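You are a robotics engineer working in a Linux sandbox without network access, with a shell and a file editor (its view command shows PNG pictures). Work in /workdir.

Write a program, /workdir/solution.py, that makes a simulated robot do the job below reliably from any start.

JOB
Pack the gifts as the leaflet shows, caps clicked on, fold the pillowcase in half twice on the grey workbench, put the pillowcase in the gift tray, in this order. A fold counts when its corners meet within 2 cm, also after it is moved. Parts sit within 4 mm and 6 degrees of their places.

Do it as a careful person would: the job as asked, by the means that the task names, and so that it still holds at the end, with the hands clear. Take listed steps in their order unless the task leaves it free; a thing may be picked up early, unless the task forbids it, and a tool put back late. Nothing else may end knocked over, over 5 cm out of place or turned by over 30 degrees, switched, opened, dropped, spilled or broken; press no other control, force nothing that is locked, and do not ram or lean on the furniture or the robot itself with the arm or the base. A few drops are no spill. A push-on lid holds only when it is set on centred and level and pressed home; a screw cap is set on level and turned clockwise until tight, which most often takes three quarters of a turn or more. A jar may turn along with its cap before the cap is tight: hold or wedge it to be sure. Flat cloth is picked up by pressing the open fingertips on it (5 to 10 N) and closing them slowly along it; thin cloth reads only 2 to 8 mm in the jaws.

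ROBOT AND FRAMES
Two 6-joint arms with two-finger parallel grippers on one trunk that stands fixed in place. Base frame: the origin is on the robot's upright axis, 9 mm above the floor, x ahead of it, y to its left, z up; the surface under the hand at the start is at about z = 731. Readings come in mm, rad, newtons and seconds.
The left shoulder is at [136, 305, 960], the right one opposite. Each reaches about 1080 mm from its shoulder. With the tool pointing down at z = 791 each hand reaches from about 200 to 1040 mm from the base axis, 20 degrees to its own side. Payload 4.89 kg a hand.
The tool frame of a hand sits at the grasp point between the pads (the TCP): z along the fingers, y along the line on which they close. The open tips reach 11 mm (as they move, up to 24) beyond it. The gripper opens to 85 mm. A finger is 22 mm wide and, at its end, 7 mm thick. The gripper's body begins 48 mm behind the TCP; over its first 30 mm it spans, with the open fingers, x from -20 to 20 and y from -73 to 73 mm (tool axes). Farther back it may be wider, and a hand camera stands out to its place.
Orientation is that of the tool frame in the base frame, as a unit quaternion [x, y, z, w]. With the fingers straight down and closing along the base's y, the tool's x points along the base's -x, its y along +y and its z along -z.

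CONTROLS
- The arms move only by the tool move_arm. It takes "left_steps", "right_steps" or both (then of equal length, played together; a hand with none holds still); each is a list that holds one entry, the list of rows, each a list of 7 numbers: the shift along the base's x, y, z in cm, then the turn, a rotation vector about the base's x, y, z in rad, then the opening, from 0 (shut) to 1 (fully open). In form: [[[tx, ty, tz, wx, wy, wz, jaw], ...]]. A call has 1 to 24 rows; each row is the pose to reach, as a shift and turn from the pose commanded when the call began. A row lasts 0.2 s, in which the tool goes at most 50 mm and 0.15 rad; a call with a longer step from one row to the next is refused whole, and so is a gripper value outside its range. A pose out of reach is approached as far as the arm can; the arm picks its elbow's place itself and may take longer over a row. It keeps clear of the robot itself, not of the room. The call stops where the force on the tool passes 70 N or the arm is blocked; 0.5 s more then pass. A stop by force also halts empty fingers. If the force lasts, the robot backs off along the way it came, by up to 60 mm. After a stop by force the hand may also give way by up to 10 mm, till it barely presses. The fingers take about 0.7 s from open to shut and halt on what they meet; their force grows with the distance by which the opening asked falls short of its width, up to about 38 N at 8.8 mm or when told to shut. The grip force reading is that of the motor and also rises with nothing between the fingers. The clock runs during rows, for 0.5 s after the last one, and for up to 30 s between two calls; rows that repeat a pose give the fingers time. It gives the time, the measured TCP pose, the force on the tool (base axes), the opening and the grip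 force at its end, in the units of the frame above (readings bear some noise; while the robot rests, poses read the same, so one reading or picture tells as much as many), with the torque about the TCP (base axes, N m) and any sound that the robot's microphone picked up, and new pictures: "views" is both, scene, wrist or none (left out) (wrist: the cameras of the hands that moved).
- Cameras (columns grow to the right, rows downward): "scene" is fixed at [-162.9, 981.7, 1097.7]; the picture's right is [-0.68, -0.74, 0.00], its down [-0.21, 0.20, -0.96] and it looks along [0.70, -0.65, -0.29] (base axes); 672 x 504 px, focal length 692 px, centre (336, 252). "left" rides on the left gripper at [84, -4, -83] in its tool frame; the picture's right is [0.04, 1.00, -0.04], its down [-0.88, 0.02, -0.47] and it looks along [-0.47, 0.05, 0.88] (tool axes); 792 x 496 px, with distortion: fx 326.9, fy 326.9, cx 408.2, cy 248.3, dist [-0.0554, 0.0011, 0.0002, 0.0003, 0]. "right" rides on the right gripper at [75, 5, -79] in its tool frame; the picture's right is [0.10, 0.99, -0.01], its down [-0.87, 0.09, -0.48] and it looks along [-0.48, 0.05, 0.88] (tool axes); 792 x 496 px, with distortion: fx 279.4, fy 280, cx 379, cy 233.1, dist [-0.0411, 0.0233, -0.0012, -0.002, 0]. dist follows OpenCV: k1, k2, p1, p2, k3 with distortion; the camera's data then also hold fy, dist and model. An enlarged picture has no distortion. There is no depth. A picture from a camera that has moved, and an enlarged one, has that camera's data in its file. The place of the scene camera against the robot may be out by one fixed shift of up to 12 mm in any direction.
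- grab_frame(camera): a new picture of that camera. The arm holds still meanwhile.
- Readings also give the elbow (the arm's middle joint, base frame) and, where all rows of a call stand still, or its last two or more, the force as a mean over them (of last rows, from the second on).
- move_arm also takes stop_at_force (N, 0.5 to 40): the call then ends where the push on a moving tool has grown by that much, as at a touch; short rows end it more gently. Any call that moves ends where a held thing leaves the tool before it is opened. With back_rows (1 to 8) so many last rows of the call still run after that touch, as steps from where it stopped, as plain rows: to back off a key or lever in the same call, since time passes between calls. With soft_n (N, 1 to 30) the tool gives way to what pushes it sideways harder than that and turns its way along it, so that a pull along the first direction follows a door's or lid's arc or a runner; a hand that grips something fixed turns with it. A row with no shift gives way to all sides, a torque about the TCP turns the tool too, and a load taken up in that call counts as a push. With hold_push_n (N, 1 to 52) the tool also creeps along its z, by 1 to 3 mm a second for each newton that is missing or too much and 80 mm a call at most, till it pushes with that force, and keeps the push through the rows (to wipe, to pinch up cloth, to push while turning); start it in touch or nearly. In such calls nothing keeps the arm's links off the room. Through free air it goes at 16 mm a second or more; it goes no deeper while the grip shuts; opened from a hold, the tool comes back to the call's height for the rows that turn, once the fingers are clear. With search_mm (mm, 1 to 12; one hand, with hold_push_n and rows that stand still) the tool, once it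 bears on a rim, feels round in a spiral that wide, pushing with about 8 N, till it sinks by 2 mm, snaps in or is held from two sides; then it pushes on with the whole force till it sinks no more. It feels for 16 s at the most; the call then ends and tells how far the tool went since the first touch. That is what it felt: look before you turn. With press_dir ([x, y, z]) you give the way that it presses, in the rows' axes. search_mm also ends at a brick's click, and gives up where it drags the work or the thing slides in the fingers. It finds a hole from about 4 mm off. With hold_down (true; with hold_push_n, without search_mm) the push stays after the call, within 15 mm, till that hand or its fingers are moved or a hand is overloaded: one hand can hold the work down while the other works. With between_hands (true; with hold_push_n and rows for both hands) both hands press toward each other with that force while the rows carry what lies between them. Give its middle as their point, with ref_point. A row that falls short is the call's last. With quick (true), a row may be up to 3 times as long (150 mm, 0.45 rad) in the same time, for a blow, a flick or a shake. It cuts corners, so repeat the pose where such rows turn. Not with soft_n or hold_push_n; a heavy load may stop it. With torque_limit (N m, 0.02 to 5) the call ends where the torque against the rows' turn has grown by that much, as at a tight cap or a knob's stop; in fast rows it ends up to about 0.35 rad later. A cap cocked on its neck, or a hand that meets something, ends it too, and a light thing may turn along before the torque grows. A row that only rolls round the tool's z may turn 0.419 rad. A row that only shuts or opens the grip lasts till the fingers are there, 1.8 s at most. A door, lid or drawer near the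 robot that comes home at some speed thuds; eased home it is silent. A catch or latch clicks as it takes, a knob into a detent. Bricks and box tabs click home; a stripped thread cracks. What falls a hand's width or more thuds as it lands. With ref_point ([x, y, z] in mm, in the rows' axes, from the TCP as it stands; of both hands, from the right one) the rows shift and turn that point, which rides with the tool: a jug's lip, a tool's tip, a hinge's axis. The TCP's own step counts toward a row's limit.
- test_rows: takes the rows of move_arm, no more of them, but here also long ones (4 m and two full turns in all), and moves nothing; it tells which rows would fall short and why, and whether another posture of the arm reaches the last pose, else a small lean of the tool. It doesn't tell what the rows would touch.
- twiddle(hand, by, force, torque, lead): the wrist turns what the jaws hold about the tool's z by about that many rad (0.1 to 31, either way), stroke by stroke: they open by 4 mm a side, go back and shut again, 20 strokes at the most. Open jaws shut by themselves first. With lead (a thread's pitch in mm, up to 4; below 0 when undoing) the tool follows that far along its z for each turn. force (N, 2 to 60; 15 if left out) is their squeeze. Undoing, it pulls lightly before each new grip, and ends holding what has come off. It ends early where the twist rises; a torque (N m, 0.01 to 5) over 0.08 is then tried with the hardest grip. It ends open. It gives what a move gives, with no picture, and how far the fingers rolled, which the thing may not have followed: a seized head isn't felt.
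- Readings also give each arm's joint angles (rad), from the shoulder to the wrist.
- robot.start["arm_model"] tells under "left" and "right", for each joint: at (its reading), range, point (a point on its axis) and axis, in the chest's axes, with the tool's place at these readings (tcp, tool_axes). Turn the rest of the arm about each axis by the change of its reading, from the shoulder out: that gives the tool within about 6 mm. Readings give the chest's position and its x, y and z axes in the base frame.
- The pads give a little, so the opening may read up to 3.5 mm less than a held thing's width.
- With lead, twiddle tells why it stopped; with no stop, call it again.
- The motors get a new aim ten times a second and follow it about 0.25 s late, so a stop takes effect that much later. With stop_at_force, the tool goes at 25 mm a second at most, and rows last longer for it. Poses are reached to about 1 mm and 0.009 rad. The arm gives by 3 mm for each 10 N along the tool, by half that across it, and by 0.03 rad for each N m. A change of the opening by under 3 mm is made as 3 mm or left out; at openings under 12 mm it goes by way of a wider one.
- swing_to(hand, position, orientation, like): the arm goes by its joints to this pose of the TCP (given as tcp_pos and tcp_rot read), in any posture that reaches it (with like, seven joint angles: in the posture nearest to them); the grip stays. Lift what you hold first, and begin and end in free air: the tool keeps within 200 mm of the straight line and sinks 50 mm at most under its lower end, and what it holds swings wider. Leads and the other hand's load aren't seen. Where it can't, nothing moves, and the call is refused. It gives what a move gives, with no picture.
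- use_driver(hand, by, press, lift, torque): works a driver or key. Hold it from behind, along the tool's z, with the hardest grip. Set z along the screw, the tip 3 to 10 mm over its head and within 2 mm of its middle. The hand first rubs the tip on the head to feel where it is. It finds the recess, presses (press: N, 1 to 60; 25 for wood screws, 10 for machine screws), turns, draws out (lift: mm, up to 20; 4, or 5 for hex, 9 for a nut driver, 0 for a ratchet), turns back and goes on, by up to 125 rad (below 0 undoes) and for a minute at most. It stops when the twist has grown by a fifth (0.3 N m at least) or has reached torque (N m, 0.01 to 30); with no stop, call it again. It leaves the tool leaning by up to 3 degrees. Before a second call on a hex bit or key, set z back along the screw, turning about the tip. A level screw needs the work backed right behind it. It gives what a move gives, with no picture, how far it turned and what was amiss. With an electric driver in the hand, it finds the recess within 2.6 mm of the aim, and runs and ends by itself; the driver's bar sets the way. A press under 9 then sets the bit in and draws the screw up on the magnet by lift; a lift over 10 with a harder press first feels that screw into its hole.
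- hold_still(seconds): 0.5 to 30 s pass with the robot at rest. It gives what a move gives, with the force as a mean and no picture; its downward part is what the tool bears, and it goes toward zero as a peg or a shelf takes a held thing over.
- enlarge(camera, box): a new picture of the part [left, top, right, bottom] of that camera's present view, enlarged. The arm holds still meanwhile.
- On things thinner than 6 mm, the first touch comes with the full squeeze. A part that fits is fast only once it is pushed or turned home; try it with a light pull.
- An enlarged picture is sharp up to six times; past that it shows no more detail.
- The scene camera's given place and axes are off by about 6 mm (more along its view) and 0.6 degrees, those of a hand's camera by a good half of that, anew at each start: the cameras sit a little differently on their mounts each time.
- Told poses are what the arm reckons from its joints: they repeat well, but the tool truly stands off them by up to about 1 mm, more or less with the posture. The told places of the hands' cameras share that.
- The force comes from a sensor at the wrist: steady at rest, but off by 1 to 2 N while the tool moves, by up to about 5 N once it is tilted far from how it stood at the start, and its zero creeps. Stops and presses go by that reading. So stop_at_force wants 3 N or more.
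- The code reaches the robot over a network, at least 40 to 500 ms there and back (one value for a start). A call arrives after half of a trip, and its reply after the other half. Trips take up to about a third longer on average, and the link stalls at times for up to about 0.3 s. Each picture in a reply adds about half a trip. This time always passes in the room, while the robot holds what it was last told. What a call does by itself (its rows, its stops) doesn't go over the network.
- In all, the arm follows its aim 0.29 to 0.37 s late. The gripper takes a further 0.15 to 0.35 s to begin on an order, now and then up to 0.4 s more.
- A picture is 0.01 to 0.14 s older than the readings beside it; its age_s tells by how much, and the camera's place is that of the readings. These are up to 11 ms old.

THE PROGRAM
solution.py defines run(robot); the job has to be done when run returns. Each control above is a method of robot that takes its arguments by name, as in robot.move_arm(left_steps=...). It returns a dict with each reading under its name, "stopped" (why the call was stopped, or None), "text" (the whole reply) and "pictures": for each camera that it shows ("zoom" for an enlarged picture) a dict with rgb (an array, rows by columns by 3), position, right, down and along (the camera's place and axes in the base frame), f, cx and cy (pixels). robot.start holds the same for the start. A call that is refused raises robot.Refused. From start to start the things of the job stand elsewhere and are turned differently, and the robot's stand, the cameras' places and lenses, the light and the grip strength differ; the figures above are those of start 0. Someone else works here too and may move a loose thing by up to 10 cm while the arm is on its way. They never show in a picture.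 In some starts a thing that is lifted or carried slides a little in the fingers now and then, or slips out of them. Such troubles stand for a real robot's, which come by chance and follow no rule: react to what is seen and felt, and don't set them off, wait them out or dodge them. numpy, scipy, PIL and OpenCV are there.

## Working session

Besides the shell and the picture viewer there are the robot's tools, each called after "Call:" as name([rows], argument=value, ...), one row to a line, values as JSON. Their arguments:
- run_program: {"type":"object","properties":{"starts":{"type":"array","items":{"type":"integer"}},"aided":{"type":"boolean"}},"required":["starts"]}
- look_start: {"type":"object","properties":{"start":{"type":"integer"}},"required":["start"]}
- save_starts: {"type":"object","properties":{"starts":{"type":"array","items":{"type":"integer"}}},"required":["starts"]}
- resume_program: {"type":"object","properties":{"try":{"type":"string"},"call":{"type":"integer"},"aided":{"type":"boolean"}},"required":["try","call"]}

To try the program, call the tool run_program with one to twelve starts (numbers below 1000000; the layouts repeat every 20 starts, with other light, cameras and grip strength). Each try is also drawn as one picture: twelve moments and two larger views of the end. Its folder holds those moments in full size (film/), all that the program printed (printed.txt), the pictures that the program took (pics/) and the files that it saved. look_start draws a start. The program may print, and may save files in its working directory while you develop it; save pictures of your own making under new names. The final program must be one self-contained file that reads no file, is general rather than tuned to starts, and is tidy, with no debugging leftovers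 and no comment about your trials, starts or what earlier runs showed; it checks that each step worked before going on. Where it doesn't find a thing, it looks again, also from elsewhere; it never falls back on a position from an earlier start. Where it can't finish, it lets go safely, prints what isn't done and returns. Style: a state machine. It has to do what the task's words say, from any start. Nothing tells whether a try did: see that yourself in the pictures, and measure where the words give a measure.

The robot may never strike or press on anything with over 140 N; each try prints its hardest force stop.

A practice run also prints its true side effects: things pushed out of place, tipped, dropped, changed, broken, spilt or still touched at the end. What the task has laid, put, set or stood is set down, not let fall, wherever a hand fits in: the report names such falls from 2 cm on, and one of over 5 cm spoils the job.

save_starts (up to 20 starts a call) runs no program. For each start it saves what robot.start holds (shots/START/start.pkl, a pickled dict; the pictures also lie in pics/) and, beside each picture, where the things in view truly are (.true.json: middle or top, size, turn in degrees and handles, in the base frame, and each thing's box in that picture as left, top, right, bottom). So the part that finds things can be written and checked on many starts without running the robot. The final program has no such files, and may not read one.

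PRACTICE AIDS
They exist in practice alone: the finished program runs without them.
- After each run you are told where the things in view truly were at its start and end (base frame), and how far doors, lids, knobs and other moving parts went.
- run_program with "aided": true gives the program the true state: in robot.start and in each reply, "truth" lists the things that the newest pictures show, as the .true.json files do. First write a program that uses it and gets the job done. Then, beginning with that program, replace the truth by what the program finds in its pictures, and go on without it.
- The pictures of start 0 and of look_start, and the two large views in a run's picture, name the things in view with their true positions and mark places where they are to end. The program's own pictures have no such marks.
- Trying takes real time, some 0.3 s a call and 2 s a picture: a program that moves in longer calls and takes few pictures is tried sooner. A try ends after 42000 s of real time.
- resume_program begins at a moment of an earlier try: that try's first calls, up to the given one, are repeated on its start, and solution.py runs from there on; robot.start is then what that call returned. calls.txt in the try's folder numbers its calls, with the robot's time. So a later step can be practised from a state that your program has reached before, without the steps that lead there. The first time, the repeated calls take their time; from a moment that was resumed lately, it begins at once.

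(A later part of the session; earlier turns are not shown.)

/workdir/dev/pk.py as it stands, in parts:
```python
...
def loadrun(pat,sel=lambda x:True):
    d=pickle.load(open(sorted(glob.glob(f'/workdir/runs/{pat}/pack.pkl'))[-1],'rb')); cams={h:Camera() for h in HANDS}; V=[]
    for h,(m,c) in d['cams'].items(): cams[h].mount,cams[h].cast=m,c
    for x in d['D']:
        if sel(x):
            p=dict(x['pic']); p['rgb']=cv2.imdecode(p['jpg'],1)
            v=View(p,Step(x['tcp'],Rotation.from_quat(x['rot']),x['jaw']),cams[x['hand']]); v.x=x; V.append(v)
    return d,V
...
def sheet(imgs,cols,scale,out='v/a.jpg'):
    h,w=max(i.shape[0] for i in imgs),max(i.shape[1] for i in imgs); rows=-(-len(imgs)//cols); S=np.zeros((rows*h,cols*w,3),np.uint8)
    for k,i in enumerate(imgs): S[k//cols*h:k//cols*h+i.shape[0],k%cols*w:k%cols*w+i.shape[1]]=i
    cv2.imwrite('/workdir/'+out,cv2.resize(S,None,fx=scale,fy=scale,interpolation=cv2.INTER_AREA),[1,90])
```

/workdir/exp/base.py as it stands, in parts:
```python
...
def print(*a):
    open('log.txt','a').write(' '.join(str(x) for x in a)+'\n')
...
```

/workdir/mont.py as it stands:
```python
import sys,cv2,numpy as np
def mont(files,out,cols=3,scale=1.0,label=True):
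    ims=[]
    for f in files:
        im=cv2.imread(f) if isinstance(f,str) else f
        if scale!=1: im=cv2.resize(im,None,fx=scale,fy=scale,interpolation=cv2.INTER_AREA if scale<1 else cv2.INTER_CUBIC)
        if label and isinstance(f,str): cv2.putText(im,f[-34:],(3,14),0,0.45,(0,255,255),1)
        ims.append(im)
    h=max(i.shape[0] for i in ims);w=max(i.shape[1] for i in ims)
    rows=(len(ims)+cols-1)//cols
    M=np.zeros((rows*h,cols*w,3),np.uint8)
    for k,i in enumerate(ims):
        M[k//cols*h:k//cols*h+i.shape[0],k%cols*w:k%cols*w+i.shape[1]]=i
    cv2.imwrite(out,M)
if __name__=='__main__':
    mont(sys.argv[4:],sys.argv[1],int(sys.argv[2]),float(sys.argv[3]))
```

View /workdir/v/a.jpg

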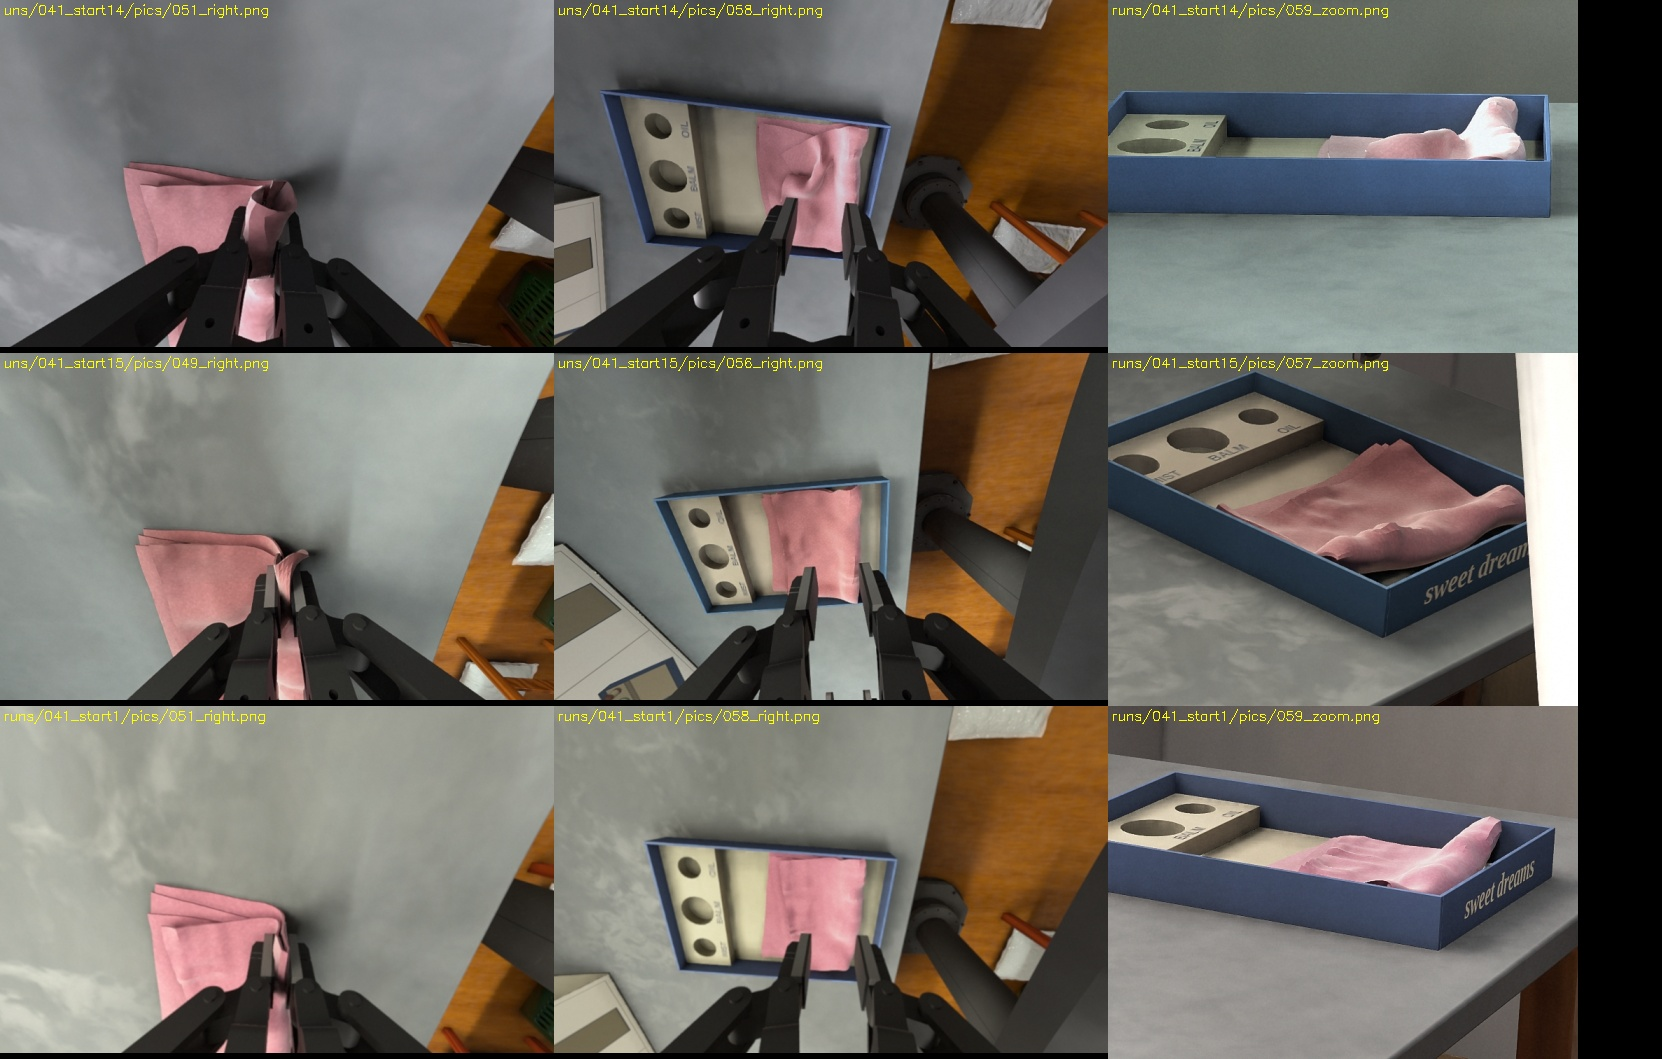

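```bash
cd /workdir && cat src/b_view.py && sed -n 1,150p src/c_find.py
```

```text
# ---------------------------------------------------------------- pictures

PLAIN_FOCAL = 400.0             # a picture with a longer focal length (in pixels) is an enlarged one


class Chart:
    """A level grid of points: its columns run along `angle`, its rows to the left of that."""

    def __init__(self, centre, angle, size, cell):
        self.centre, self.angle, self.size, self.cell = np.array(centre, float), angle, size, cell
        self.axes = np.array([heading(angle), heading(angle + np.pi / 2)])
        self.shape = (int(size[1] / cell), int(size[0] / cell))
        self.middle = (np.array(self.shape[::-1]) - 1) / 2

    def raised(self, by):
        return Chart(self.centre + UP * by, self.angle, self.size, self.cell)

    def place(self, cells):
        return self.centre + (np.asarray(cells) - self.middle) * self.cell @ self.axes

    def cells(self, points):
        return (np.asarray(points) - self.centre) @ self.axes.T / self.cell + self.middle

    def points(self):
        return self.place(np.stack(np.meshgrid(np.arange(self.shape[1]), np.arange(self.shape[0])), -1))


def gripper_boxes(opening):
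    """Boxes round the fingers and the gripper's body, as corners in the tool frame."""
    inner, tip = opening / 2, tip_reach(opening)
    boxes = [list(itertools.product((-38, 38), (-45, 45), (-100, -72)))]
    for side in (-1, 1):
        boxes.append(list(itertools.product((-14, 14), (side * (inner - 3), side * (inner + 12)), (tip - 42, tip + 3))))
        boxes.append(list(itertools.product((-17, 17), (side * (inner - 1), side * (inner + 30)), (tip - 38,)))
                     + list(itertools.product((-22, 22), (side * 5, side * (inner + 36)), (-78,))))
    return np.array(boxes, float)


class Camera:
    """What is learnt about a hand's camera: the error (turn, shift) of its told place, and its colour cast."""

    def __init__(self):
        self.mount = np.zeros(6)
        self.cast = np.zeros(3, np.float32)


class View:
    """A picture of a hand's camera."""

    def __init__(self, picture, hand_pose, camera):
        self.rgb = np.ascontiguousarray(picture["rgb"])
        self.smooth = cv2.GaussianBlur(self.rgb.astype(np.float32), (0, 0), 0.8)
        self.picture, self.hand_pose, self.camera = picture, hand_pose, camera
        self.last_layer = (None, None)
        self.told_axes = Rotation.from_matrix([picture["right"], picture["down"], picture["along"]]).as_matrix()
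        self.told_position = np.array(picture["position"], float)
        self.focal = np.array([picture["f"], picture.get("fy") or picture["f"]])
        self.centre = np.array([picture["cx"], picture["cy"]])
        self.distortion = np.zeros(5) if picture.get("dist") is None else np.array(picture["dist"], float)
        self.free = np.full(self.rgb.shape[:2], 255, np.uint8)
        for box in gripper_boxes(hand_pose.jaw):
            self.cover(self.free, hand_pose.pos + hand_pose.rot.apply(box))

    @property
    def axes(self):
        return cv2.Rodrigues(self.camera.mount[:3])[0] @ self.told_axes

    @property
    def position(self):
        return self.told_position + self.camera.mount[3:] @ self.told_axes

    @cached_property
    def reduced(self):
        share = PLAIN_FOCAL / self.focal[0]
        (f, fy), (cx, cy) = self.focal * share, (self.centre + 0.5) * share - 0.5
        rgb = cv2.resize(self.rgb, None, fx=share, fy=share, interpolation=cv2.INTER_AREA)
        return View({**self.picture, "rgb": rgb, "f": f, "fy": fy, "cx": cx, "cy": cy}, self.hand_pose, self.camera)

    @property
    def coarse(self):
        """The same view with no more detail than a plain picture has."""
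        return self.reduced if self.focal[0] > PLAIN_FOCAL else self

    def layer(self, colour):
        """A colour measure of the logarithms of red, green and blue, balanced so that the workbench is grey."""
        if self.last_layer[0] is not colour:
            self.last_layer = colour, colour(*cv2.split(np.log(self.smooth + 12) - self.camera.cast))
        return self.last_layer[1]

    @cached_property
    def edge_field(self):
        """For each pixel the doubled angle of its edge's normal, as a vector that is long where the edge is clear."""
        x, y = (cv2.Sobel(self.smooth, cv2.CV_32F, k, 1 - k, scale=1 / 8) for k in (1, 0))
        xx, yy, xy = (x * x).sum(-1), (y * y).sum(-1), (x * y).sum(-1)
        return cv2.GaussianBlur(np.stack([xx - yy, 2 * xy], -1) / (xx + yy + 25)[..., None], (0, 0), 0.8)

    def project(self, points):
        local = (np.asarray(points) - self.position) @ self.axes.T
        flat = local[..., :2] / np.maximum(local[..., 2:], 1.0)
        x, y = flat[..., 0], flat[..., 1]
        k1, k2, p1, p2, k3 = self.distortion
        square = np.minimum(x * x + y * y, 4.0)
        radial = 1 + square * (k1 + square * (k2 + square * k3))
        bent = np.stack([x * radial + 2 * p1 * x * y + p2 * (square + 2 * x * x),
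                         y * radial + 2 * p2 * x * y + p1 * (square + 2 * y * y)], -1)
        return np.clip(bent * self.focal + self.centre, -2e4, 2e4)

    def local_rays(self, pixels):
        bent = (np.asarray(pixels, float).reshape(-1, 1, 2) - self.centre) / self.focal
        flat = cv2.undistortPointsIter(bent, np.eye(3), self.distortion, None, None, (cv2.TERM_CRITERIA_COUNT, 20, 0))
        rays = np.c_[flat[:, 0], np.ones(len(flat))]
        return rays / np.linalg.norm(rays, axis=1, keepdims=True)

    def on_level(self, pixels, height):
        """Where the rays through these pixels meet a level plane."""
        rays = self.local_rays(pixels) @ self.axes
        return self.position + rays * (height - self.position[2]) / np.minimum(rays[:, 2:], -1e-3)

    def cover(self, mask, points):
        """Blanks what the convex body with these corners hides."""
        cv2.fillConvexPoly(mask, cv2.convexHull(np.round(self.project(points)).astype(np.int32)), 0)

    def sample(self, points, layer=None):
        """The colours (or the values of another layer) at these points, and whether each is in plain view."""
        pixels = self.project(points)
        return lookup(self.rgb if layer is None else layer, pixels), lookup(self.free, pixels) == 255


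class Eyes:
    """Takes pictures with the hands' cameras."""

    def __init__(self, rig):
        self.rig = rig
        self.cameras = {hand: Camera() for hand in HANDS}
        self.first = {hand: (self.view(hand, rig.robot.start["pictures"][hand]), rig.measured(hand)) for hand in HANDS}

    def view(self, hand, picture):
        return View(picture, self.rig.measured(hand), self.cameras[hand])

    def look(self, hand):
        return self.view(hand, self.rig.robot.grab_frame(camera=hand)["pictures"][hand])

    def closeup(self, hand, point, radius):
        """An enlarged picture of what lies within `radius` of a point."""
        (view, then), now = self.first[hand], self.rig.measured(hand)
        point = then.pos + (then.rot * now.rot.inv()).apply(point - now.pos)
        size = np.array(view.free.shape[::-1]) - 1
        half = np.clip(radius * view.focal[0] / max((point - view.position) @ view.axes[2], 1.0), 40, size[1] / 2) * size / size[1]
        centre = np.clip(view.project(point), half, size - half)
        box = np.r_[centre - half, centre + half].round().astype(int).tolist()
        return self.view(hand, self.rig.robot.enlarge(camera=hand, box=box)["pictures"]["zoom"])


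def viewpoint(point, yaw, pitch, distance):
    """The pose from which a hand's camera sees a point just clear of the fingers."""
    rot = pointing_down(yaw, pitch)
    return Step(point - rot.apply(np.array([80.0, 0.0, -80.0]) + unit([-0.35, 0.0, 1.0]) * distance), rot, FULL_OPEN)


def lookup(image, pixels):
    """Bilinear samples of an image; zero outside it."""
    flat = np.asarray(pixels, np.float32).reshape(-1, 2)
    padded = np.resize(flat, (len(flat) // 1024 + 1, 1024, 2))
    values = cv2.remap(image, padded, None, cv2.INTER_LINEAR)
    return values.reshape(-1, *image.shape[2:])[:len(flat)].reshape(*pixels.shape[:-1], *image.shape[2:])


def crossing(origin_a, rays_a, origin_b, rays_b):
    """For pairs of rays: the points where they pass each other, and the angles by which they miss."""
    normal = np.cross(rays_a, rays_b)
    size = np.maximum((normal ** 2).sum(-1, keepdims=True), 1e-12)
    base = origin_b - origin_a
    far_a = (np.cross(base, rays_b) * normal).sum(-1, keepdims=True) / size
    far_b = (np.cross(base, rays_a) * normal).sum(-1, keepdims=True) / size
    miss = (base * normal).sum(-1, keepdims=True) / np.sqrt(size) / np.maximum(np.hypot(far_a, far_b), 1.0)
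    return (origin_a + rays_a * far_a + origin_b + rays_b * far_b) / 2, miss[..., 0]


def landmarks(view, chart, strips=4):
    """Rays and descriptors of distinct spots, found in the picture as laid flat on the chart, strip by strip."""
    grey_levels = cv2.cvtColor(view.rgb, cv2.COLOR_RGB2GRAY)
    length, width = chart.size[0], chart.size[1] / strips
    places, looks = [], []
    for offset in (np.arange(strips) - (strips - 1) / 2) * width:
        strip = Chart(chart.centre + chart.axes[1] * offset, chart.angle, (length, width + 30), 1.3)
        flat, seen = view.sample(strip.points(), grey_levels)
        spots, descriptors = cv2.SIFT_create(500, contrastThreshold=0.015).detectAndCompute(
            cv2.createCLAHE(2.0, (6, 3)).apply(flat), cv2.erode(seen.astype(np.uint8), np.ones((23, 23)), borderValue=0))
        places += [strip.place(spot.pt) for spot in spots]
        looks += list(descriptors) if spots else []
    return (view.local_rays(view.project(places)), np.array(looks)) if len(places) > 1 else (None, None)


def calibrate(views, cameras, chart):
    """Corrects the cameras' mounts till the rays to common landmarks meet."""
    marks = [landmarks(view, chart) for view in views]
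    pairs = []
    for (a, (rays_a, looks_a)), (b, (rays_b, looks_b)) in itertools.combinations(zip(views, marks), 2):
        if looks_a is None or looks_b is None or np.linalg.norm(a.position - b.position) < 60:
            continue
        found = np.array([(best.queryIdx, best.trainIdx) for best, second in cv2.BFMatcher().knnMatch(looks_a, looks_b, 2)
                          if best.distance < 0.75 * second.distance], int).reshape(-1, 2)
        rays_a, rays_b = rays_a[found[:, 0]], rays_b[found[:, 1]]
        points, miss = crossing(a.position, rays_a @ a.axes, b.position, rays_b @ b.axes)
        good = (abs(miss) < 0.03) & (points[:, 2] > -60) & (points[:, 2] < chart.centre[2] + 200)
        pairs.append((a, rays_a[good], b, rays_b[good]))

    def misfit(values):
        for camera, change in zip(cameras, values.reshape(-1, 6)):
            camera.mount = change * np.repeat([0.005, 3.0], 3)
        misses = [crossing(a.position, rays_a @ a.axes, b.position, rays_b @ b.axes)[1] for a, rays_a, b, rays_b in pairs]
        return np.concatenate([miss / 0.001 for miss in misses] + [values])

    values = np.zeros(6 * len(cameras))
    for tolerance in (5.0, 1.0):
        values = least_squares(misfit, values, loss="cauchy", f_scale=tolerance, max_nfev=30).x
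    misfit(values)


def balance(views, camera, chart):
    """Takes the commonest colour on the chart for the grey of the workbench."""
    colours = []
    for view in views:
        colour, seen = view.sample(chart.points(), view.smooth)
        colours.append(colour[seen & (colour.max(-1) < 235) & (colour.min(-1) > 50)])
    tints = np.log(np.concatenate(colours) + 12)
    tints -= tints[:, 1:2]
    cast = np.zeros(3)
    for width in (0.2, 0.12, 0.07, 0.05, 0.05):
        cast = np.average(tints, 0, np.exp(-((tints - cast) ** 2).sum(1) / width ** 2) + 1e-9)
    camera.cast = cast.astype(np.float32)


def edge_normals(view, points, tangents):
    """Where edge points lie in the picture, the normals there, and the pixels per mm."""
    pixels = view.project(points)
    along = view.project(points + tangents * 0.5) - pixels
    normals = along[..., ::-1] * (1, -1) / np.maximum(np.linalg.norm(along, axis=-1, keepdims=True), 1e-9)
    return pixels, normals, view.focal[0] / np.maximum((points - view.position) @ view.axes[2], 1.0)


def nearest_edges(view, points, tangents, reach, colour=None):
    """Searches across predicted edges; gives the pixels found, their normals, pixels per mm, and their clarity (0 to 1).

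    With `colour`, only edges count that have more of it to the left of their tangent.
    """
    pixels, normals, zoom = edge_normals(view, points, tangents)
    span = max(reach * np.median(zoom), 2.0)
    offsets = np.arange(-np.ceil(span) - 1.5, np.ceil(span) + 2, 0.5)
    lines = pixels[:, None] + offsets[:, None] * normals[:, None]
    beside = normals[:, None, ::-1] * (1, -1)
    values = np.mean([lookup(view.layer(colour) if colour else view.smooth, lines + beside * side) for side in (-1, 0, 1)], axis=0)
    slope = (values[:, 4:] - values[:, :-4]) / 2
    slope = np.maximum(slope * 200, 0) if colour else np.linalg.norm(slope, axis=-1)
    left, here, right = slope[:, :-2], slope[:, 1:-1], slope[:, 2:]
    offsets = offsets[3:-3]
    merit = np.sqrt(here) * ((here >= left) & (here >= right)) * np.exp(-(offsets / span) ** 2)
    best = np.arange(len(points)), merit.argmax(1)
    shift = offsets[best[1]] + 0.25 * (left - right)[best] / np.minimum((left - 2 * here + right)[best], -1e-6)
    clarity = np.clip(here[best] / 4 - 0.5, 0, 1) * (merit[best] > 0) * (lookup(view.free, lines[:, [0, -1]]).min(1) == 255)
    return pixels + shift[:, None] * normals, normals, zoom, clarity


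def fit_edges(views, outline, values, reaches, spread=np.inf, visible=None, colour=None):
    """Fits a model to the edges in the pictures; gives its values and the share of its outline that lies on an edge.

    outline(values, eye) gives points and tangents, visible(values, eye, points) which of them can be seen;
    `spread` tells how far each value is expected to lie from its first guess.
    """
    guess = values = np.array(values, float)
    for reach in (*reaches, None):
        found = []
        for view in views:
            points, tangents = outline(values, view.position)
            used = view.sample(points)[1] & (visible(values, view.position, points) if visible else True)
            if used.any():
                found.append((view, used, *nearest_edges(view, points[used], tangents[used], reach or reaches[-1], colour)))
        if not found:
            return values, 0.0

        def gaps(trial):
            return np.concatenate([((view.project(outline(trial, view.position)[0][used]) - pixels) * normals).sum(-1) / zoom
                                   for view, used, pixels, normals, zoom, _ in found])

        clarity = np.concatenate([item[-1] for item in found])
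        gap = gaps(values)
        if reach is None:
            return values, float(np.sum(clarity * np.exp(-(gap / 1.2) ** 2)) / max(len(gap), 25 * min(len(views), 3)))
        slopes = np.stack([(gaps(values + 1e-3 * change) - gap) / 1e-3 for change in np.eye(len(values))], 1)
        stiffness = np.diag(np.ones(len(values)) / np.square(spread) + 1e-6)
        step = np.zeros(len(values))
        for tolerance in reach * np.array([1, 0.5, 0.3, 0.25]):
            weighted = slopes.T * clarity / (1 + ((gap + slopes @ step) / tolerance) ** 2)
            step = np.linalg.solve(weighted @ slopes + stiffness, stiffness @ (guess - values) - weighted @ gap)
        values = values + step


# ---------------------------------------------------------------- finding the tray and the gifts

def ramp(values, low, high):
    return np.clip((values - low) / (high - low), 0, 1)


def blue(r, g, b):
    return ramp(np.minimum(b - g, 1.5 * (g - r)), 0.04, 0.14)


def bluish(r, g, b):
    return b - r


def purple(r, g, b):
    return ramp(np.minimum(b - 0.3 * g - 0.7 * r, 2 * (r - g)), 0.1, 0.22)


def green(r, g, b):
    return ramp(np.minimum(g - r, g - b), 0.04, 0.14)


def brown(r, g, b):
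    return ramp(np.minimum(r - g - 0.15, g - b + 0.05), 0.13, 0.26)


def yellow(r, g, b):
    return ramp(np.minimum(g - b - 1.6 * (r - g), g - b + 2 * (r - g)), 0.05, 0.25)


def grey(r, g, b):
    """Where the picture is blown out, it may be grey or not."""
    return ramp(np.hypot(r - g, b - g), 0.13, 0.07) * np.where(g > np.log(245), 0.45, 1).astype(np.float32)


def wooden(r, g, b):
    return ramp(np.minimum(g - b, 2 * (r - g) + 0.1), 0.06, 0.16)


def white(r, g, b):
    least = np.minimum(np.minimum(r, g), b)
    return ramp(least - ndimage.uniform_filter(least, 75), 0.0, 0.25) * ramp(np.hypot(r - g, b - g), 0.25, 0.12)


# A profile lists (radius, height) from the foot up, for a set of scale 1.
# `bright` tells at which height the colour shows best, for the part standing and lying.
Kind = namedtuple("Kind", "name profile colour bright")
OIL = Kind("lavender oil bottle", ((15.5, 0), (15.6, 25), (15.6, 46.5), (15.5, 53), (9.3, 59.7), (9.2, 80)), brown, (53, 12))
JAR = Kind("sleep balm jar", ((24.5, 0), (24.5, 20), (24.5, 33.7), (24.3, 36), (20.5, 36.1), (19.6, 44.8)), green, (36, 12))
MIST = Kind("pillow mist bottle", ((18.5, 0), (18.6, 27), (18.6, 57), (18.5, 72), (9.3, 82), (9.2, 90), (6.5, 90.2), (6.3, 104)),
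            purple, (68, 68))
LID = Kind("balm lid", ((24.5, 0), (24.5, 15.4)), yellow, (13, 8))
CAP = Kind("white spray cap", ((12.5, 0), (12.5, 27.2)), white, (27, 14))
GIFTS, CAPS = (OIL, JAR, MIST), (LID, CAP)

TRAY_LENGTH, TRAY_WIDTH, TRAY_HEIGHT, TRAY_WALL, TRAY_FLOOR = 335.0, 223.0, 40.0, 4.4, 4.2
INSERT_FRONT, INSERT_TOP, HOLE_ROW, HOLE_PITCH, HOLE_PLAY = 85.0, 23.0, 126.0, 71.6, 0.9
BOARD = 8.0


def mosaic(views, chart, colour):
    """The mean over the pictures of how much each point of a chart has this colour."""
    samples = [view.coarse.sample(chart.points(), view.coarse.layer(colour)) for view in views]
    return (sum(value * seen for value, seen in samples) / (sum(seen for _, seen in samples) + 0.5)).astype(np.float32)


def largest_patch(mask):
    labels, count = ndimage.label(mask)
    return labels == 1 + np.argmax(np.bincount(labels.ravel(), minlength=2)[1:])


class Bench:
    """The workbench as the pictures show it: its extent, its bare places and the wooden board on it."""

    def __init__(self, views, chart):
        self.chart = chart
        bare = largest_patch(ndimage.binary_opening(mosaic(views, chart, grey) > 0.6, iterations=2))
        self.hull = cv2.convexHull(np.argwhere(bare)[:, ::-1].astype(np.float32))
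        self.room = (ndimage.distance_transform_edt(bare) * chart.cell).astype(np.float32)
        wood = ndimage.binary_opening(mosaic(views, chart.raised(BOARD), wooden) > 0.5, iterations=4)
        self.board = np.reshape([point for point in chart.raised(BOARD).points()[wood] if self.inside(point) > 0], (-1, 3))

    def inside(self, point):
        """How far a point lies within the bench's edges."""
        return cv2.pointPolygonTest(self.hull, self.chart.cells(point).tolist(), True) * self.chart.cell

    def bare_round(self, points):
        return lookup(self.room, self.chart.cells(points))


def ring(centre, radius, first, second, count):
    """Points and tangents of a circle in the plane of two unit vectors."""
    angles = (np.arange(count)[:, None] + 0.5) * 2 * np.pi / count
    return centre + radius * (np.cos(angles) * first + np.sin(angles) * second), np.cos(angles) * second - np.sin(angles) * first


def stretch(start, end, count):
    """Points and tangents of a straight edge."""
    return start + (np.arange(count)[:, None] + 0.5) / count * (end - start), np.tile(unit(end - start), (count, 1))


def joined(edges):
    return tuple(np.concatenate(column) for column in zip(*edges))


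class Tray(namedtuple("Tray", "centre angle scale")):
    """The gift tray; its centre is at the level of the workbench, and its holes lie towards `angle`."""

    def point(self, along, left, up):
        return self.centre + self.scale * (heading(self.angle) * along + heading(self.angle + np.pi / 2) * left + UP * up)

    def corners(self, up=TRAY_HEIGHT):
        return np.array([self.point(a * TRAY_LENGTH / 2, b * TRAY_WIDTH / 2, up) for a, b in ((1, 1), (-1, 1), (-1, -1), (1, -1))])

    def outside(self, points):
        """How far points lie outside the walls, seen from above; below zero within them."""
        return np.maximum(abs((points - self.centre) @ heading(self.angle)) - self.scale * TRAY_LENGTH / 2,
                          abs((points - self.centre) @ heading(self.angle + np.pi / 2)) - self.scale * TRAY_WIDTH / 2)

    def rim(self, count=16):
        corners = self.corners()
        return joined(stretch(corners[k - 1], corners[k], count) for k in range(4))

    def outline(self):
        """The rim and the feet of the inner walls, all with the blue to their left."""
        near, side = TRAY_WALL - TRAY_LENGTH / 2, TRAY_WIDTH / 2 - TRAY_WALL
        feet = [[self.point(a, b, TRAY_FLOOR) for a, b in ((60, side), (near, side), (near, -side), (60, -side))],
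                [self.point(a, b, INSERT_TOP) for a, b in ((INSERT_FRONT, -side), (-near, -side), (-near, side), (INSERT_FRONT, side))]]
        return joined([self.rim()] + [stretch(end, start, 10) for line in feet for start, end in zip(line, line[1:])])

    def hole(self, slot, kind):
        """The mouth of a hole (slot -1, 0 or 1) that suits this gift, as a part without height."""
        radius = kind.profile[0][0] + HOLE_PLAY
        return Part(kind._replace(profile=((radius, 0), (radius, 0.01))), self.scale, self.point(HOLE_ROW, slot * HOLE_PITCH, INSERT_TOP), UP)

    def covers(self, point):
        return self.outside(point) < 0 and (point - self.centre) @ heading(self.angle) > INSERT_FRONT * self.scale

    def hides(self, eye, points):
        """Which points are sunk in the insert or lie behind a wall."""
        top, insert = self.corners()[0, 2], self.point(INSERT_FRONT, 0, INSERT_TOP - 1)
        through = points + (eye - points) * np.maximum(top - points[:, 2:], 0) / (eye[2] - points[:, 2:])
        within = self.outside(points) < 0
        sunk = within & (points[:, 2] < insert[2]) & ((points - insert) @ heading(self.angle) > 0)
        return sunk | (within != (self.outside(through) < np.where(within, -TRAY_WALL, 0)))

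    def shows(self, eye, points):
        """Which points of the outline are seen from within the walls."""
```

```bash
cd /workdir && sed -n 150,235p src/c_find.py; grep -n "^def \|^class \|    def " src/c_find.py | sed -n '28,80p'
```

```text
        """Which points of the outline are seen from within the walls."""
        top = self.corners()[0, 2]
        through = points + (eye - points) * (top + 1 - points[:, 2:]) / (eye[2] - points[:, 2:])
        return self.outside(through) < np.where(points[:, 2] > top - 1, 0, -TRAY_WALL - 1)


def spot_tray(views, chart):
    """The place on the chart that looks most like a blue frame of the tray's size."""
    blueness = mosaic(views, chart.raised(30), blue)
    around = Chart((0, 0, 0), chart.angle, (97 * chart.cell,) * 2, chart.cell).points()
    best = (-np.inf, None)
    for angle, scale in itertools.product(np.radians(np.arange(-90, 90, 4)), (0.92, 1.0, 1.08)):
        outside = Tray(np.zeros(3), angle, scale).outside(around)
        frame, floor = np.exp(-((outside + 3) / 12) ** 2), outside < -40
        match = cv2.filter2D(blueness, -1, frame / frame.sum() - floor / floor.sum(), borderType=cv2.BORDER_CONSTANT)
        if match.max() > best[0]:
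            best = (match.max(), Tray(chart.place(cv2.minMaxLoc(match)[3]), angle, scale))
    if best[0] < 0.08:
        raise Trouble("the gift tray is not in sight")
    return best[1]


def fit_tray(views, guess, parts=(), spread=10.0):
    """The tray fitted to its edges, and how well they bear it out."""
    def blue_frame(values):         # the blue bleeds a little over the tray's edges
        return tray(values + (0, 0, -1.2, 0, 1.0))

    def tray(values):
        return Tray(guess.centre + values[:3], guess.angle + values[3] / 150, guess.scale + values[4] / 150)

    values, support = fit_edges(views, lambda v, eye: blue_frame(v).outline(), np.zeros(5), (16, 12, 8, 5, 3, 2, 2), spread,
                                lambda v, eye, points: blue_frame(v).shows(eye, points) & in_sight(eye, points, parts), bluish)
    return tray(values), support


class Part(namedtuple("Part", "kind scale middle axis")):
    """A gift or a cap, with the middle of its axis and the direction from its foot to its top."""

    @property
    def profile(self):
        return np.array(self.kind.profile) * self.scale

    @property
    def radius(self):
        return self.kind.profile[0][0] * self.scale

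    @property
    def height(self):
        return self.kind.profile[-1][1] * self.scale

    @property
    def tilt(self):
        return np.arccos(np.clip(self.axis[2], -1, 1))

    @property
    def standing(self):
        return self.tilt < np.pi / 4

    @property
    def bright(self):
        return self.at(self.kind.bright[0 if self.standing else 1] * self.scale)

    @property
    def lowest(self):
        return min(self.at(height)[2] - radius * np.sin(self.tilt) for radius, height in self.profile)

    @property
    def highest(self):
        return max(self.at(height)[2] + radius * np.sin(self.tilt) for radius, height in self.profile)

    def at(self, height):
        return self.middle + self.axis * (height - self.height / 2)

    def resting(self, point, axis=UP):
        """The same part with its middle over this point and its lowest edge at that level."""
        part = self._replace(middle=np.array(point, float), axis=axis)
        return part._replace(middle=part.middle + UP * (point[2] - part.lowest))

    def moved(self, start, end):
        """The same part, carried along by a hand from one pose to another."""
        turn = end.rot * start.rot.inv()
        return self._replace(middle=end.pos + turn.apply(self.middle - start.pos), axis=turn.apply(self.axis))

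    def across(self):
        first = unit(np.cross(self.axis, (0.6, 0.8, 0.0) if abs(self.axis[2]) > 0.7 else UP))
        return np.array([first, np.cross(self.axis, first)])
141:    def hides(self, eye, points):
149:    def shows(self, eye, points):
156:def spot_tray(views, chart):
172:def fit_tray(views, guess, parts=(), spread=10.0):
174:    def blue_frame(values):         # the blue bleeds a little over the tray's edges
177:    def tray(values):
185:class Part(namedtuple("Part", "kind scale middle axis")):
189:    def profile(self):
193:    def radius(self):
197:    def height(self):
201:    def tilt(self):
205:    def standing(self):
209:    def bright(self):
213:    def lowest(self):
217:    def highest(self):
220:    def at(self, height):
223:    def resting(self, point, axis=UP):
228:    def moved(self, start, end):
233:    def across(self):
237:    def surface(self):
242:    def outline(self, eye):
256:    def covers(self, point):
260:    def hides(self, eye, points):
271:def in_sight(eye, points, parts):
275:def fit_part(views, guess, others, reaches=(4, 3, 2, 1.5), spread=(10, 10, 10, 10, 10)):
279:    def part(values):
287:def slide_part(views, guess, others, shifts):
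301:def confirm_part(views, part, others):
307:def fit_held(view, guess, pose):
311:    def part(values):
321:def colour_share(views, part):
329:def spot_part(views, part, chart, bench, others, thorough=False):
334:    def free(point):
337:    def merit(found, support):
363:def right_way_up(views, cap):
378:def read_holes(views, tray):
```

```bash
cd /workdir && cat src/f_pack.py
```

```text
# ---------------------------------------------------------------- the state machine

class State(Enum):
    SURVEY = auto()
    FIND_TRAY = auto()
    CHOOSE_PART = auto()
    SEARCH_PARTS = auto()
    FIND_PART = auto()
    TAKE_PART = auto()
    SET_DOWN = auto()
    SEAT_PART = auto()
    PRESS_CAP = auto()
    CHECK_PART = auto()
    RECOVER_PART = auto()
    FIND_CLOTH = auto()
    DONE = auto()
    GIVEN_UP = auto()


WORKPLACE = Chart((640, 0, 740), 0, (960, 1700), 4)
SURVEY_POSES = ((430, 300, 1100, 0, -0.25), (560, 480, 1080, -1.57, 0.1), (420, 330, 980, 0, 0.1), (580, 260, 1080, 1.57, -0.45))
CAPPED = {LID: (JAR, 36.0), CAP: (MIST, 83.0)}          # what each cap closes, and how far above its foot
ENTRY = {OIL: 19.0, JAR: 19.0, MIST: 19.0, LID: 9.0, CAP: 21.0}          # how far a part sinks from the rim to its seat


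class Packing:
    """The states that find the gifts and their caps and pack them."""

    def __init__(self, robot):
        self.rig = Rig(robot)
        self.eyes = Eyes(self.rig)
        self.bench = self.tray = None
        self.tray_in_doubt = False
        self.slots = {}             # the hole of each gift
        self.parts = {}             # each part as it was last seen
        self.packed = set()
        self.clicked = set()
        self.kind = self.transfer = self.held = None

    @property
    def level(self):
        return self.tray.centre[2]

    def others(self, kind):
        return [part for part in self.parts.values() if part.kind is not kind]

    def planner(self, without=None):
        return Planner(self.rig, self.bench, self.tray, self.others(without))

    def nearest_hand(self, point):
        return min(HANDS, key=lambda hand: level_distance(point, self.rig.arms[hand].base))

    def go(self, hand, pose):
        """Takes an empty hand to a pose, once the other one is out of the way."""
        for idle in set(HANDS) - {hand}:
            rest = self.planner().rest(idle)
            if np.linalg.norm(self.rig.aim[idle].pos - rest.pos) > 20:
                self.rig.travel({idle: rest}, self.level + CRUISE)
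        self.rig.travel({hand: pose}, self.level + CRUISE)

    def look_round(self, point, radius=None, distance=300.0, turns=(-1.3, 0.0, 1.3)):
        """Pictures of a point from several sides: whole ones, and enlarged ones if a radius is given."""
        hand = self.nearest_hand(point)
        whole, close = [], []
        for pose in self.planner().lookouts(hand, point, turns, distance):
            self.go(hand, pose)
            whole.append(self.eyes.look(hand))
            if radius:
                close.append(self.eyes.closeup(hand, point, radius))
        return (whole, close) if len(whole) > 1 else ([], [])

    def look_over_bench(self):
        views = []
        for x, y, z, yaw, pitch in SURVEY_POSES:
            self.rig.travel({hand: Step(np.array([x, side * y, z], float), pointing_down(side * yaw, pitch), FULL_OPEN)
                             for hand, side in zip(HANDS, (1, -1))}, 960)
            views += [self.eyes.look(hand) for hand in HANDS]
        return views

    def spot_parts(self, views, kinds):
        for kind in kinds:
            self.parts.pop(kind, None)
        for kind in sorted(kinds, key=(MIST, JAR, OIL, LID, CAP).index):
            part, score = spot_part(views, Part(kind, self.tray.scale, np.zeros(3), UP), self.bench.chart, self.bench,
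                                    [self.tray, *self.parts.values()])
            if score > 0:
                self.parts[kind] = part

    def seat(self, kind):
        """A part as it is to sit in the tray."""
        gift, height = CAPPED.get(kind, (kind, 0.0))
        return Part(kind, self.tray.scale, None, UP).resting(self.tray.point(HOLE_ROW, self.slots[gift] * HOLE_PITCH, TRAY_FLOOR + height))

    def survey(self):
        """Calibrates the cameras, and finds the bench, the tray and roughly the parts."""
        views = self.look_over_bench()
        cameras = list(self.eyes.cameras.values())
        calibrate(views, cameras, WORKPLACE)
        for camera in cameras:
            balance([view for view in views if view.camera is camera], camera, Chart((720, 0, 740), 0, (440, 1000), 8))
        self.bench = Bench(views, WORKPLACE)
        self.tray, _ = fit_tray(views, spot_tray(views, WORKPLACE))
        near, close = self.look_round(self.tray.point(HOLE_ROW, 0, INSERT_TOP), 105, 340)
        if len(self.bench.board):
            views += self.look_round(np.median(self.bench.board, axis=0), distance=360)[0]
        calibrate(views + near, cameras, WORKPLACE)
        self.tray, self.slots = read_holes(close, fit_tray(near, self.tray)[0])
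        self.bench = Bench(views + near, WORKPLACE.raised(self.level - WORKPLACE.centre[2]))
        self.spot_parts(views, GIFTS + CAPS)
        return State.CHOOSE_PART

    def place_tray(self, tray):
        self.tray = tray
        self.parts.update({kind: self.seat(kind) for kind in self.packed})

    def find_tray(self):
        """Sees whether the tray still stands where it did, and finds it anew if not."""
        known = np.array([10, 10, 0.001, 10, 0.001])
        tray, support = fit_tray(self.look_round(self.tray.point(40, 0, 0), distance=380)[0], self.tray,
                                 [self.parts[kind] for kind in self.packed], known)
        if support < 0.35:
            views = self.look_over_bench()
            self.place_tray(fit_tray(views, spot_tray(views, self.bench.chart)._replace(scale=tray.scale), (), known)[0])
            self.bench = Bench(views, self.bench.chart)
            return State.FIND_TRAY
        self.place_tray(tray)
        self.tray_in_doubt = False
        return State.CHOOSE_PART

    def choose_part(self):
        """The leaflet's order: the three gifts, then the two caps."""
        self.kind = next((kind for kind in GIFTS + CAPS if kind not in self.packed), None)
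        if self.kind is None:
            return State.FIND_CLOTH
        return State.FIND_PART if self.kind in self.parts else State.SEARCH_PARTS

    def search_parts(self):
        self.spot_parts(self.look_over_bench(), set(GIFTS + CAPS) - self.packed)
        return State.CHOOSE_PART

    def find_part(self):
        """Looks closely where the part was last seen, and round about if it is not there."""
        last = self.parts[self.kind]
        whole, close = self.look_round(last.middle, last.height / 2 + 40)
        if not whole:
            return State.SEARCH_PARTS
        others, place = [self.tray, *self.others(self.kind)], at_height(last.middle, self.level)
        part, score = spot_part(close, last, Chart(place, 0, (130, 130), 2.5), self.bench, others, thorough=True)
        if score < 0.5 or level_distance(part.middle, last.middle) > 35:
            self.parts[self.kind], score = spot_part(whole, last, Chart(place, 0, (330, 330), 3), self.bench, others, thorough=True)
            if score < 0.35 or level_distance(self.parts[self.kind].middle, last.middle) < 10:
                return State.SEARCH_PARTS
            return State.FIND_PART
        if self.kind in CAPS:
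            part = right_way_up(close, part)
        self.parts[self.kind] = part._replace(axis=UP) if part.tilt < 0.07 else part
        return State.TAKE_PART

    def take_part(self):
        """Makes sure from above that the part is still there, grips it and lifts it."""
        rig, part = self.rig, self.parts[self.kind]
        planner = self.planner(self.kind)
        score, hand, take, put, target = transfer = planner.next_move(part, self.seat(self.kind))
        if score < -3:
            raise Trouble(f"no hand fits round the {self.kind.name}")
        self.transfer = transfer
        back = way_back(take, part, 10)
        self.go(hand, take._replace(pos=take.pos + back))
        views = [self.eyes.closeup(hand, part.middle, part.height / 2 + 30)]
        seen, support = confirm_part(views, part, [self.tray, *self.others(self.kind)])
        if support < 0.4:
            return State.FIND_PART
        take = take._replace(pos=take.pos + seen.middle - part.middle)
        rig.move(hand, take.pos + back)
        if rig.move(hand, take.pos, stride=5, stop_at_force=5):
            if np.linalg.norm(rig.measured(hand).pos - take.pos) > 4:
                raise Trouble(f"the fingers met something on their way to the {self.kind.name}")
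            rig.shift([hand], UP * 1.5)
        rig.move(hand, jaw=0.0)
        if not -5 < rig.opening(hand) - 2 * part.radius < 3:
            rig.move(hand, jaw=take.jaw)
            raise Trouble(f"the {self.kind.name} is not squarely in the jaws")
        grasp = rig.measured(hand)
        self.held = seen.moved(grasp, TOOL)
        self.held = self.held._replace(middle=self.held.middle * (1, 0, 1), axis=unit(self.held.axis * (1, 0, 1)))
        rig.shift([hand], UP * (planner.around.highest_between(grasp.pos, put.pos) + 25 - seen.lowest))
        return State.SEAT_PART if self.tray.covers(target.middle) else State.SET_DOWN

    def carry(self, pose):
        """Takes the held part to a pose at its present height, and makes sure that it is still in the jaws."""
        hand = self.transfer.hand
        self.rig.travel({hand: pose._replace(jaw=0.0)}, self.rig.aim[hand].pos[2], stride=25)
        if self.rig.opening(hand) < 5:
            raise Slipped(f"the {self.kind.name} slipped out of the fingers")

    def release(self, jaw):
        """Opens the jaws and draws them off the part."""
        hand = self.transfer.hand
        pose = self.rig.measured(hand)
        self.parts[self.kind], self.held = self.held.moved(TOOL, pose), None
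        self.rig.move(hand, jaw=jaw)
        self.rig.shift([hand], way_back(pose, self.parts[self.kind], 25), stride=25)

    def set_down(self):
        """Sets the part down on the bench, where the next grip can take it."""
        _, hand, _, put, target = self.transfer
        self.carry(put._replace(pos=put.pos + UP * 22))
        if not self.rig.move(hand, put.pos - UP * 25, stride=2, stop_at_force=4):
            raise Trouble(f"the {self.kind.name} did not reach the bench")
        self.release(put.jaw)
        self.parts[self.kind] = target
        if self.tray_in_doubt:
            return State.FIND_TRAY
        return State.TAKE_PART if put.rot.apply(UP)[2] < -0.99 and target.standing else State.FIND_PART

    def see_seat(self, hand):
        """Corrects the tray's place by a close look at the held part's hole, or at the gift that it closes."""
        mark = self.tray.hole(self.slots[self.kind], self.kind) if self.kind in GIFTS else self.seat(CAPPED[self.kind][0])
        seen, support = confirm_part([self.eyes.closeup(hand, mark.at(0.7 * mark.height), mark.radius + 25)], mark,
                                     [self.tray, self.held.moved(TOOL, self.rig.measured(hand)),
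                                      *(self.parts[kind] for kind in self.packed - {mark.kind})])
        if support < 0.45:
            self.tray_in_doubt = True
            raise Trouble(f"the seat of the {self.kind.name} is not where it was")
        self.place_tray(self.tray._replace(centre=at_height(self.tray.centre + seen.middle - mark.middle, self.level)))

    def see_held(self, hand):
        """Sees how the part sits between the fingers."""
        pose = self.rig.measured(hand)
        part = self.held.moved(TOOL, pose)
        part, support = fit_held(self.eyes.closeup(hand, part.middle, part.height / 2 + 20), part, pose)
        if support > 0.35:
            self.held = part.moved(pose, TOOL)

    def seat_part(self):
        """Lowers a gift into its hole, or a cap on to its gift."""
        rig, (_, hand, _, put, _) = self.rig, self.transfer
        above = put._replace(pos=at_height(put.pos, rig.aim[hand].pos[2]))
        aside = above._replace(pos=above.pos - put.rot.apply([40, 0, 0]))
        self.carry(aside if rig.margin({hand: aside}) > 5 else above)
        self.see_seat(hand)
        self.see_held(hand)
        seat, entry = self.seat(self.kind), ENTRY[self.kind] * self.tray.scale
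        rot = put.rot * Rotation.align_vectors(UP, -self.held.axis)[0] if self.held.tilt < np.pi - 0.05 else put.rot
        home = seat.at(0) - rot.apply(self.held.at(0))
        self.carry(Step(home + UP * (entry + 10), rot, 0.0))
        rig.sounds.clear()
        rig.move(hand, home - UP * 8, stride=2, stop_at_force=5)
        if rig.measured(hand).pos[2] - home[2] > 0.7 * entry:
            rig.play({hand: [rig.aim[hand]] * 4}, hold_push_n=9, search_mm=4)
        if rig.measured(hand).pos[2] - home[2] > 0.75 * entry:
            self.tray_in_doubt = True
            raise Trouble(f"the {self.kind.name} does not go home")
        if self.kind in CAPS:
            rig.play({hand: [rig.aim[hand]] * 5}, hold_push_n=12)
        self.release(put.jaw)
        return State.PRESS_CAP if self.kind in CAPS else State.CHECK_PART

    def press_cap(self):
        """Presses on the middle of the cap with the shut fingertips till it clicks."""
        rig, (_, hand, _, put, _) = self.rig, self.transfer
        cap = self.parts[self.kind]
        top = cap.at(cap.height) + UP * TIP
        rig.travel({hand: Step(top + UP * 15, put.rot, 0.0)}, rig.aim[hand].pos[2])
        rig.move(hand, top - UP * 15, stride=3, stop_at_force=5)
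        for push in (25, 40, 52):
            rig.play({hand: [rig.aim[hand]] * 7}, hold_push_n=push)
            if any("snap" in sound or "click" in sound for sound in rig.sounds):
                self.clicked.add(self.kind)
                break
        rig.shift([hand], UP * 80, stride=20)
        return State.CHECK_PART

    def check_part(self):
        """Sees whether the part sits level and fully down in its place; a cap must also have clicked."""
        seat = self.seat(self.kind)
        _, close = self.look_round(seat.middle, seat.height / 2 + 30, turns=(-1.0, 0.6))
        hiding = [self.tray, *(self.parts[kind] for kind in self.packed if level_distance(self.parts[kind].middle, seat.middle) > 5)]
        part, support = fit_part(close, confirm_part(close, seat, hiding)[0], hiding)
        self.parts[self.kind] = part
        if support < 0.45:
            return State.FIND_PART
        if part.tilt > 0.1 or part.middle[2] - seat.middle[2] > 3.5 or self.kind in set(CAPS) - self.clicked:
            return State.TAKE_PART
        self.packed.add(self.kind)
        self.place_tray(self.tray._replace(centre=at_height(self.tray.centre + part.middle - seat.middle, self.level)))
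        return State.CHOOSE_PART

    def recover_part(self):
        """Lifts the hand clear. A part that it still holds is stood on the bench; a lost one is looked for below it."""
        if self.transfer is None:
            return State.CHOOSE_PART if self.slots else State.SURVEY
        rig, hand = self.rig, self.transfer.hand
        rig.move(hand, at_height(rig.aim[hand].pos, max(rig.aim[hand].pos[2], self.level + CRUISE + 30)), stride=20)
        if self.held and rig.opening(hand) < 5:
            self.parts[self.kind], self.held = self.held.resting(at_height(rig.aim[hand].pos, self.level)), None
        if not self.held:
            return State.CHOOSE_PART
        self.transfer = self.planner(self.kind).putting_away(hand, self.held)
        return State.SET_DOWN
```

```bash
cd /workdir && cat > dev/t2.py <<'EOF'
from pk import *
imgs=[]
for k in range(10):
    d,V=loadrun(f'032_start{k}',lambda x:x['tag'] in('flat','strip'))
    imgs+=[v.rgb[...,::-1] for v in V]
print([(x['tag'],x['hand'][0]) for x in d['D']])
sheet(imgs,8,.31)
EOF
python3 dev/t2.py; sed -n 20,30p dev/pk.py
```

```text
[('survey', 'l'), ('survey', 'r'), ('survey', 'l'), ('survey', 'r'), ('survey', 'l'), ('survey', 'r'), ('survey', 'l'), ('survey', 'r'), ('survey', 'r'), ('survey', 'r'), ('survey', 'r'), ('survey', 'r'), ('survey', 'r'), ('survey', 'r'), ('survey', 'l'), ('survey', 'l'), ('survey', 'l'), ('flat', 'l'), ('flat', 'r'), ('flatlow', 'l'), ('flatlow', 'r'), ('strip0', 'r'), ('strip', 'l'), ('strip', 'r'), ('pleat', 'l'), ('pleat', 'r'), ('folded0', 'r'), ('out', 'r'), ('diag', 'r'), ('f2', 'r'), ('fenceu', 'r'), ('fenceu', 'r'), ('fenceu', 'r'), ('precarry', 'r'), ('pinch', 'r'), ('down', 'r'), ('spread', 'r'), ('tray', 'r'), ('fenceu', 'r'), ('fenceu', 'r'), ('end', 'r')]
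    h,w=max(i.shape[0] for i in imgs),max(i.shape[1] for i in imgs); rows=-(-len(imgs)//cols); S=np.zeros((rows*h,cols*w,3),np.uint8)
    for k,i in enumerate(imgs): S[k//cols*h:k//cols*h+i.shape[0],k%cols*w:k%cols*w+i.shape[1]]=i
    cv2.imwrite('/workdir/'+out,cv2.resize(S,None,fx=scale,fy=scale,interpolation=cv2.INTER_AREA),[1,90])
```

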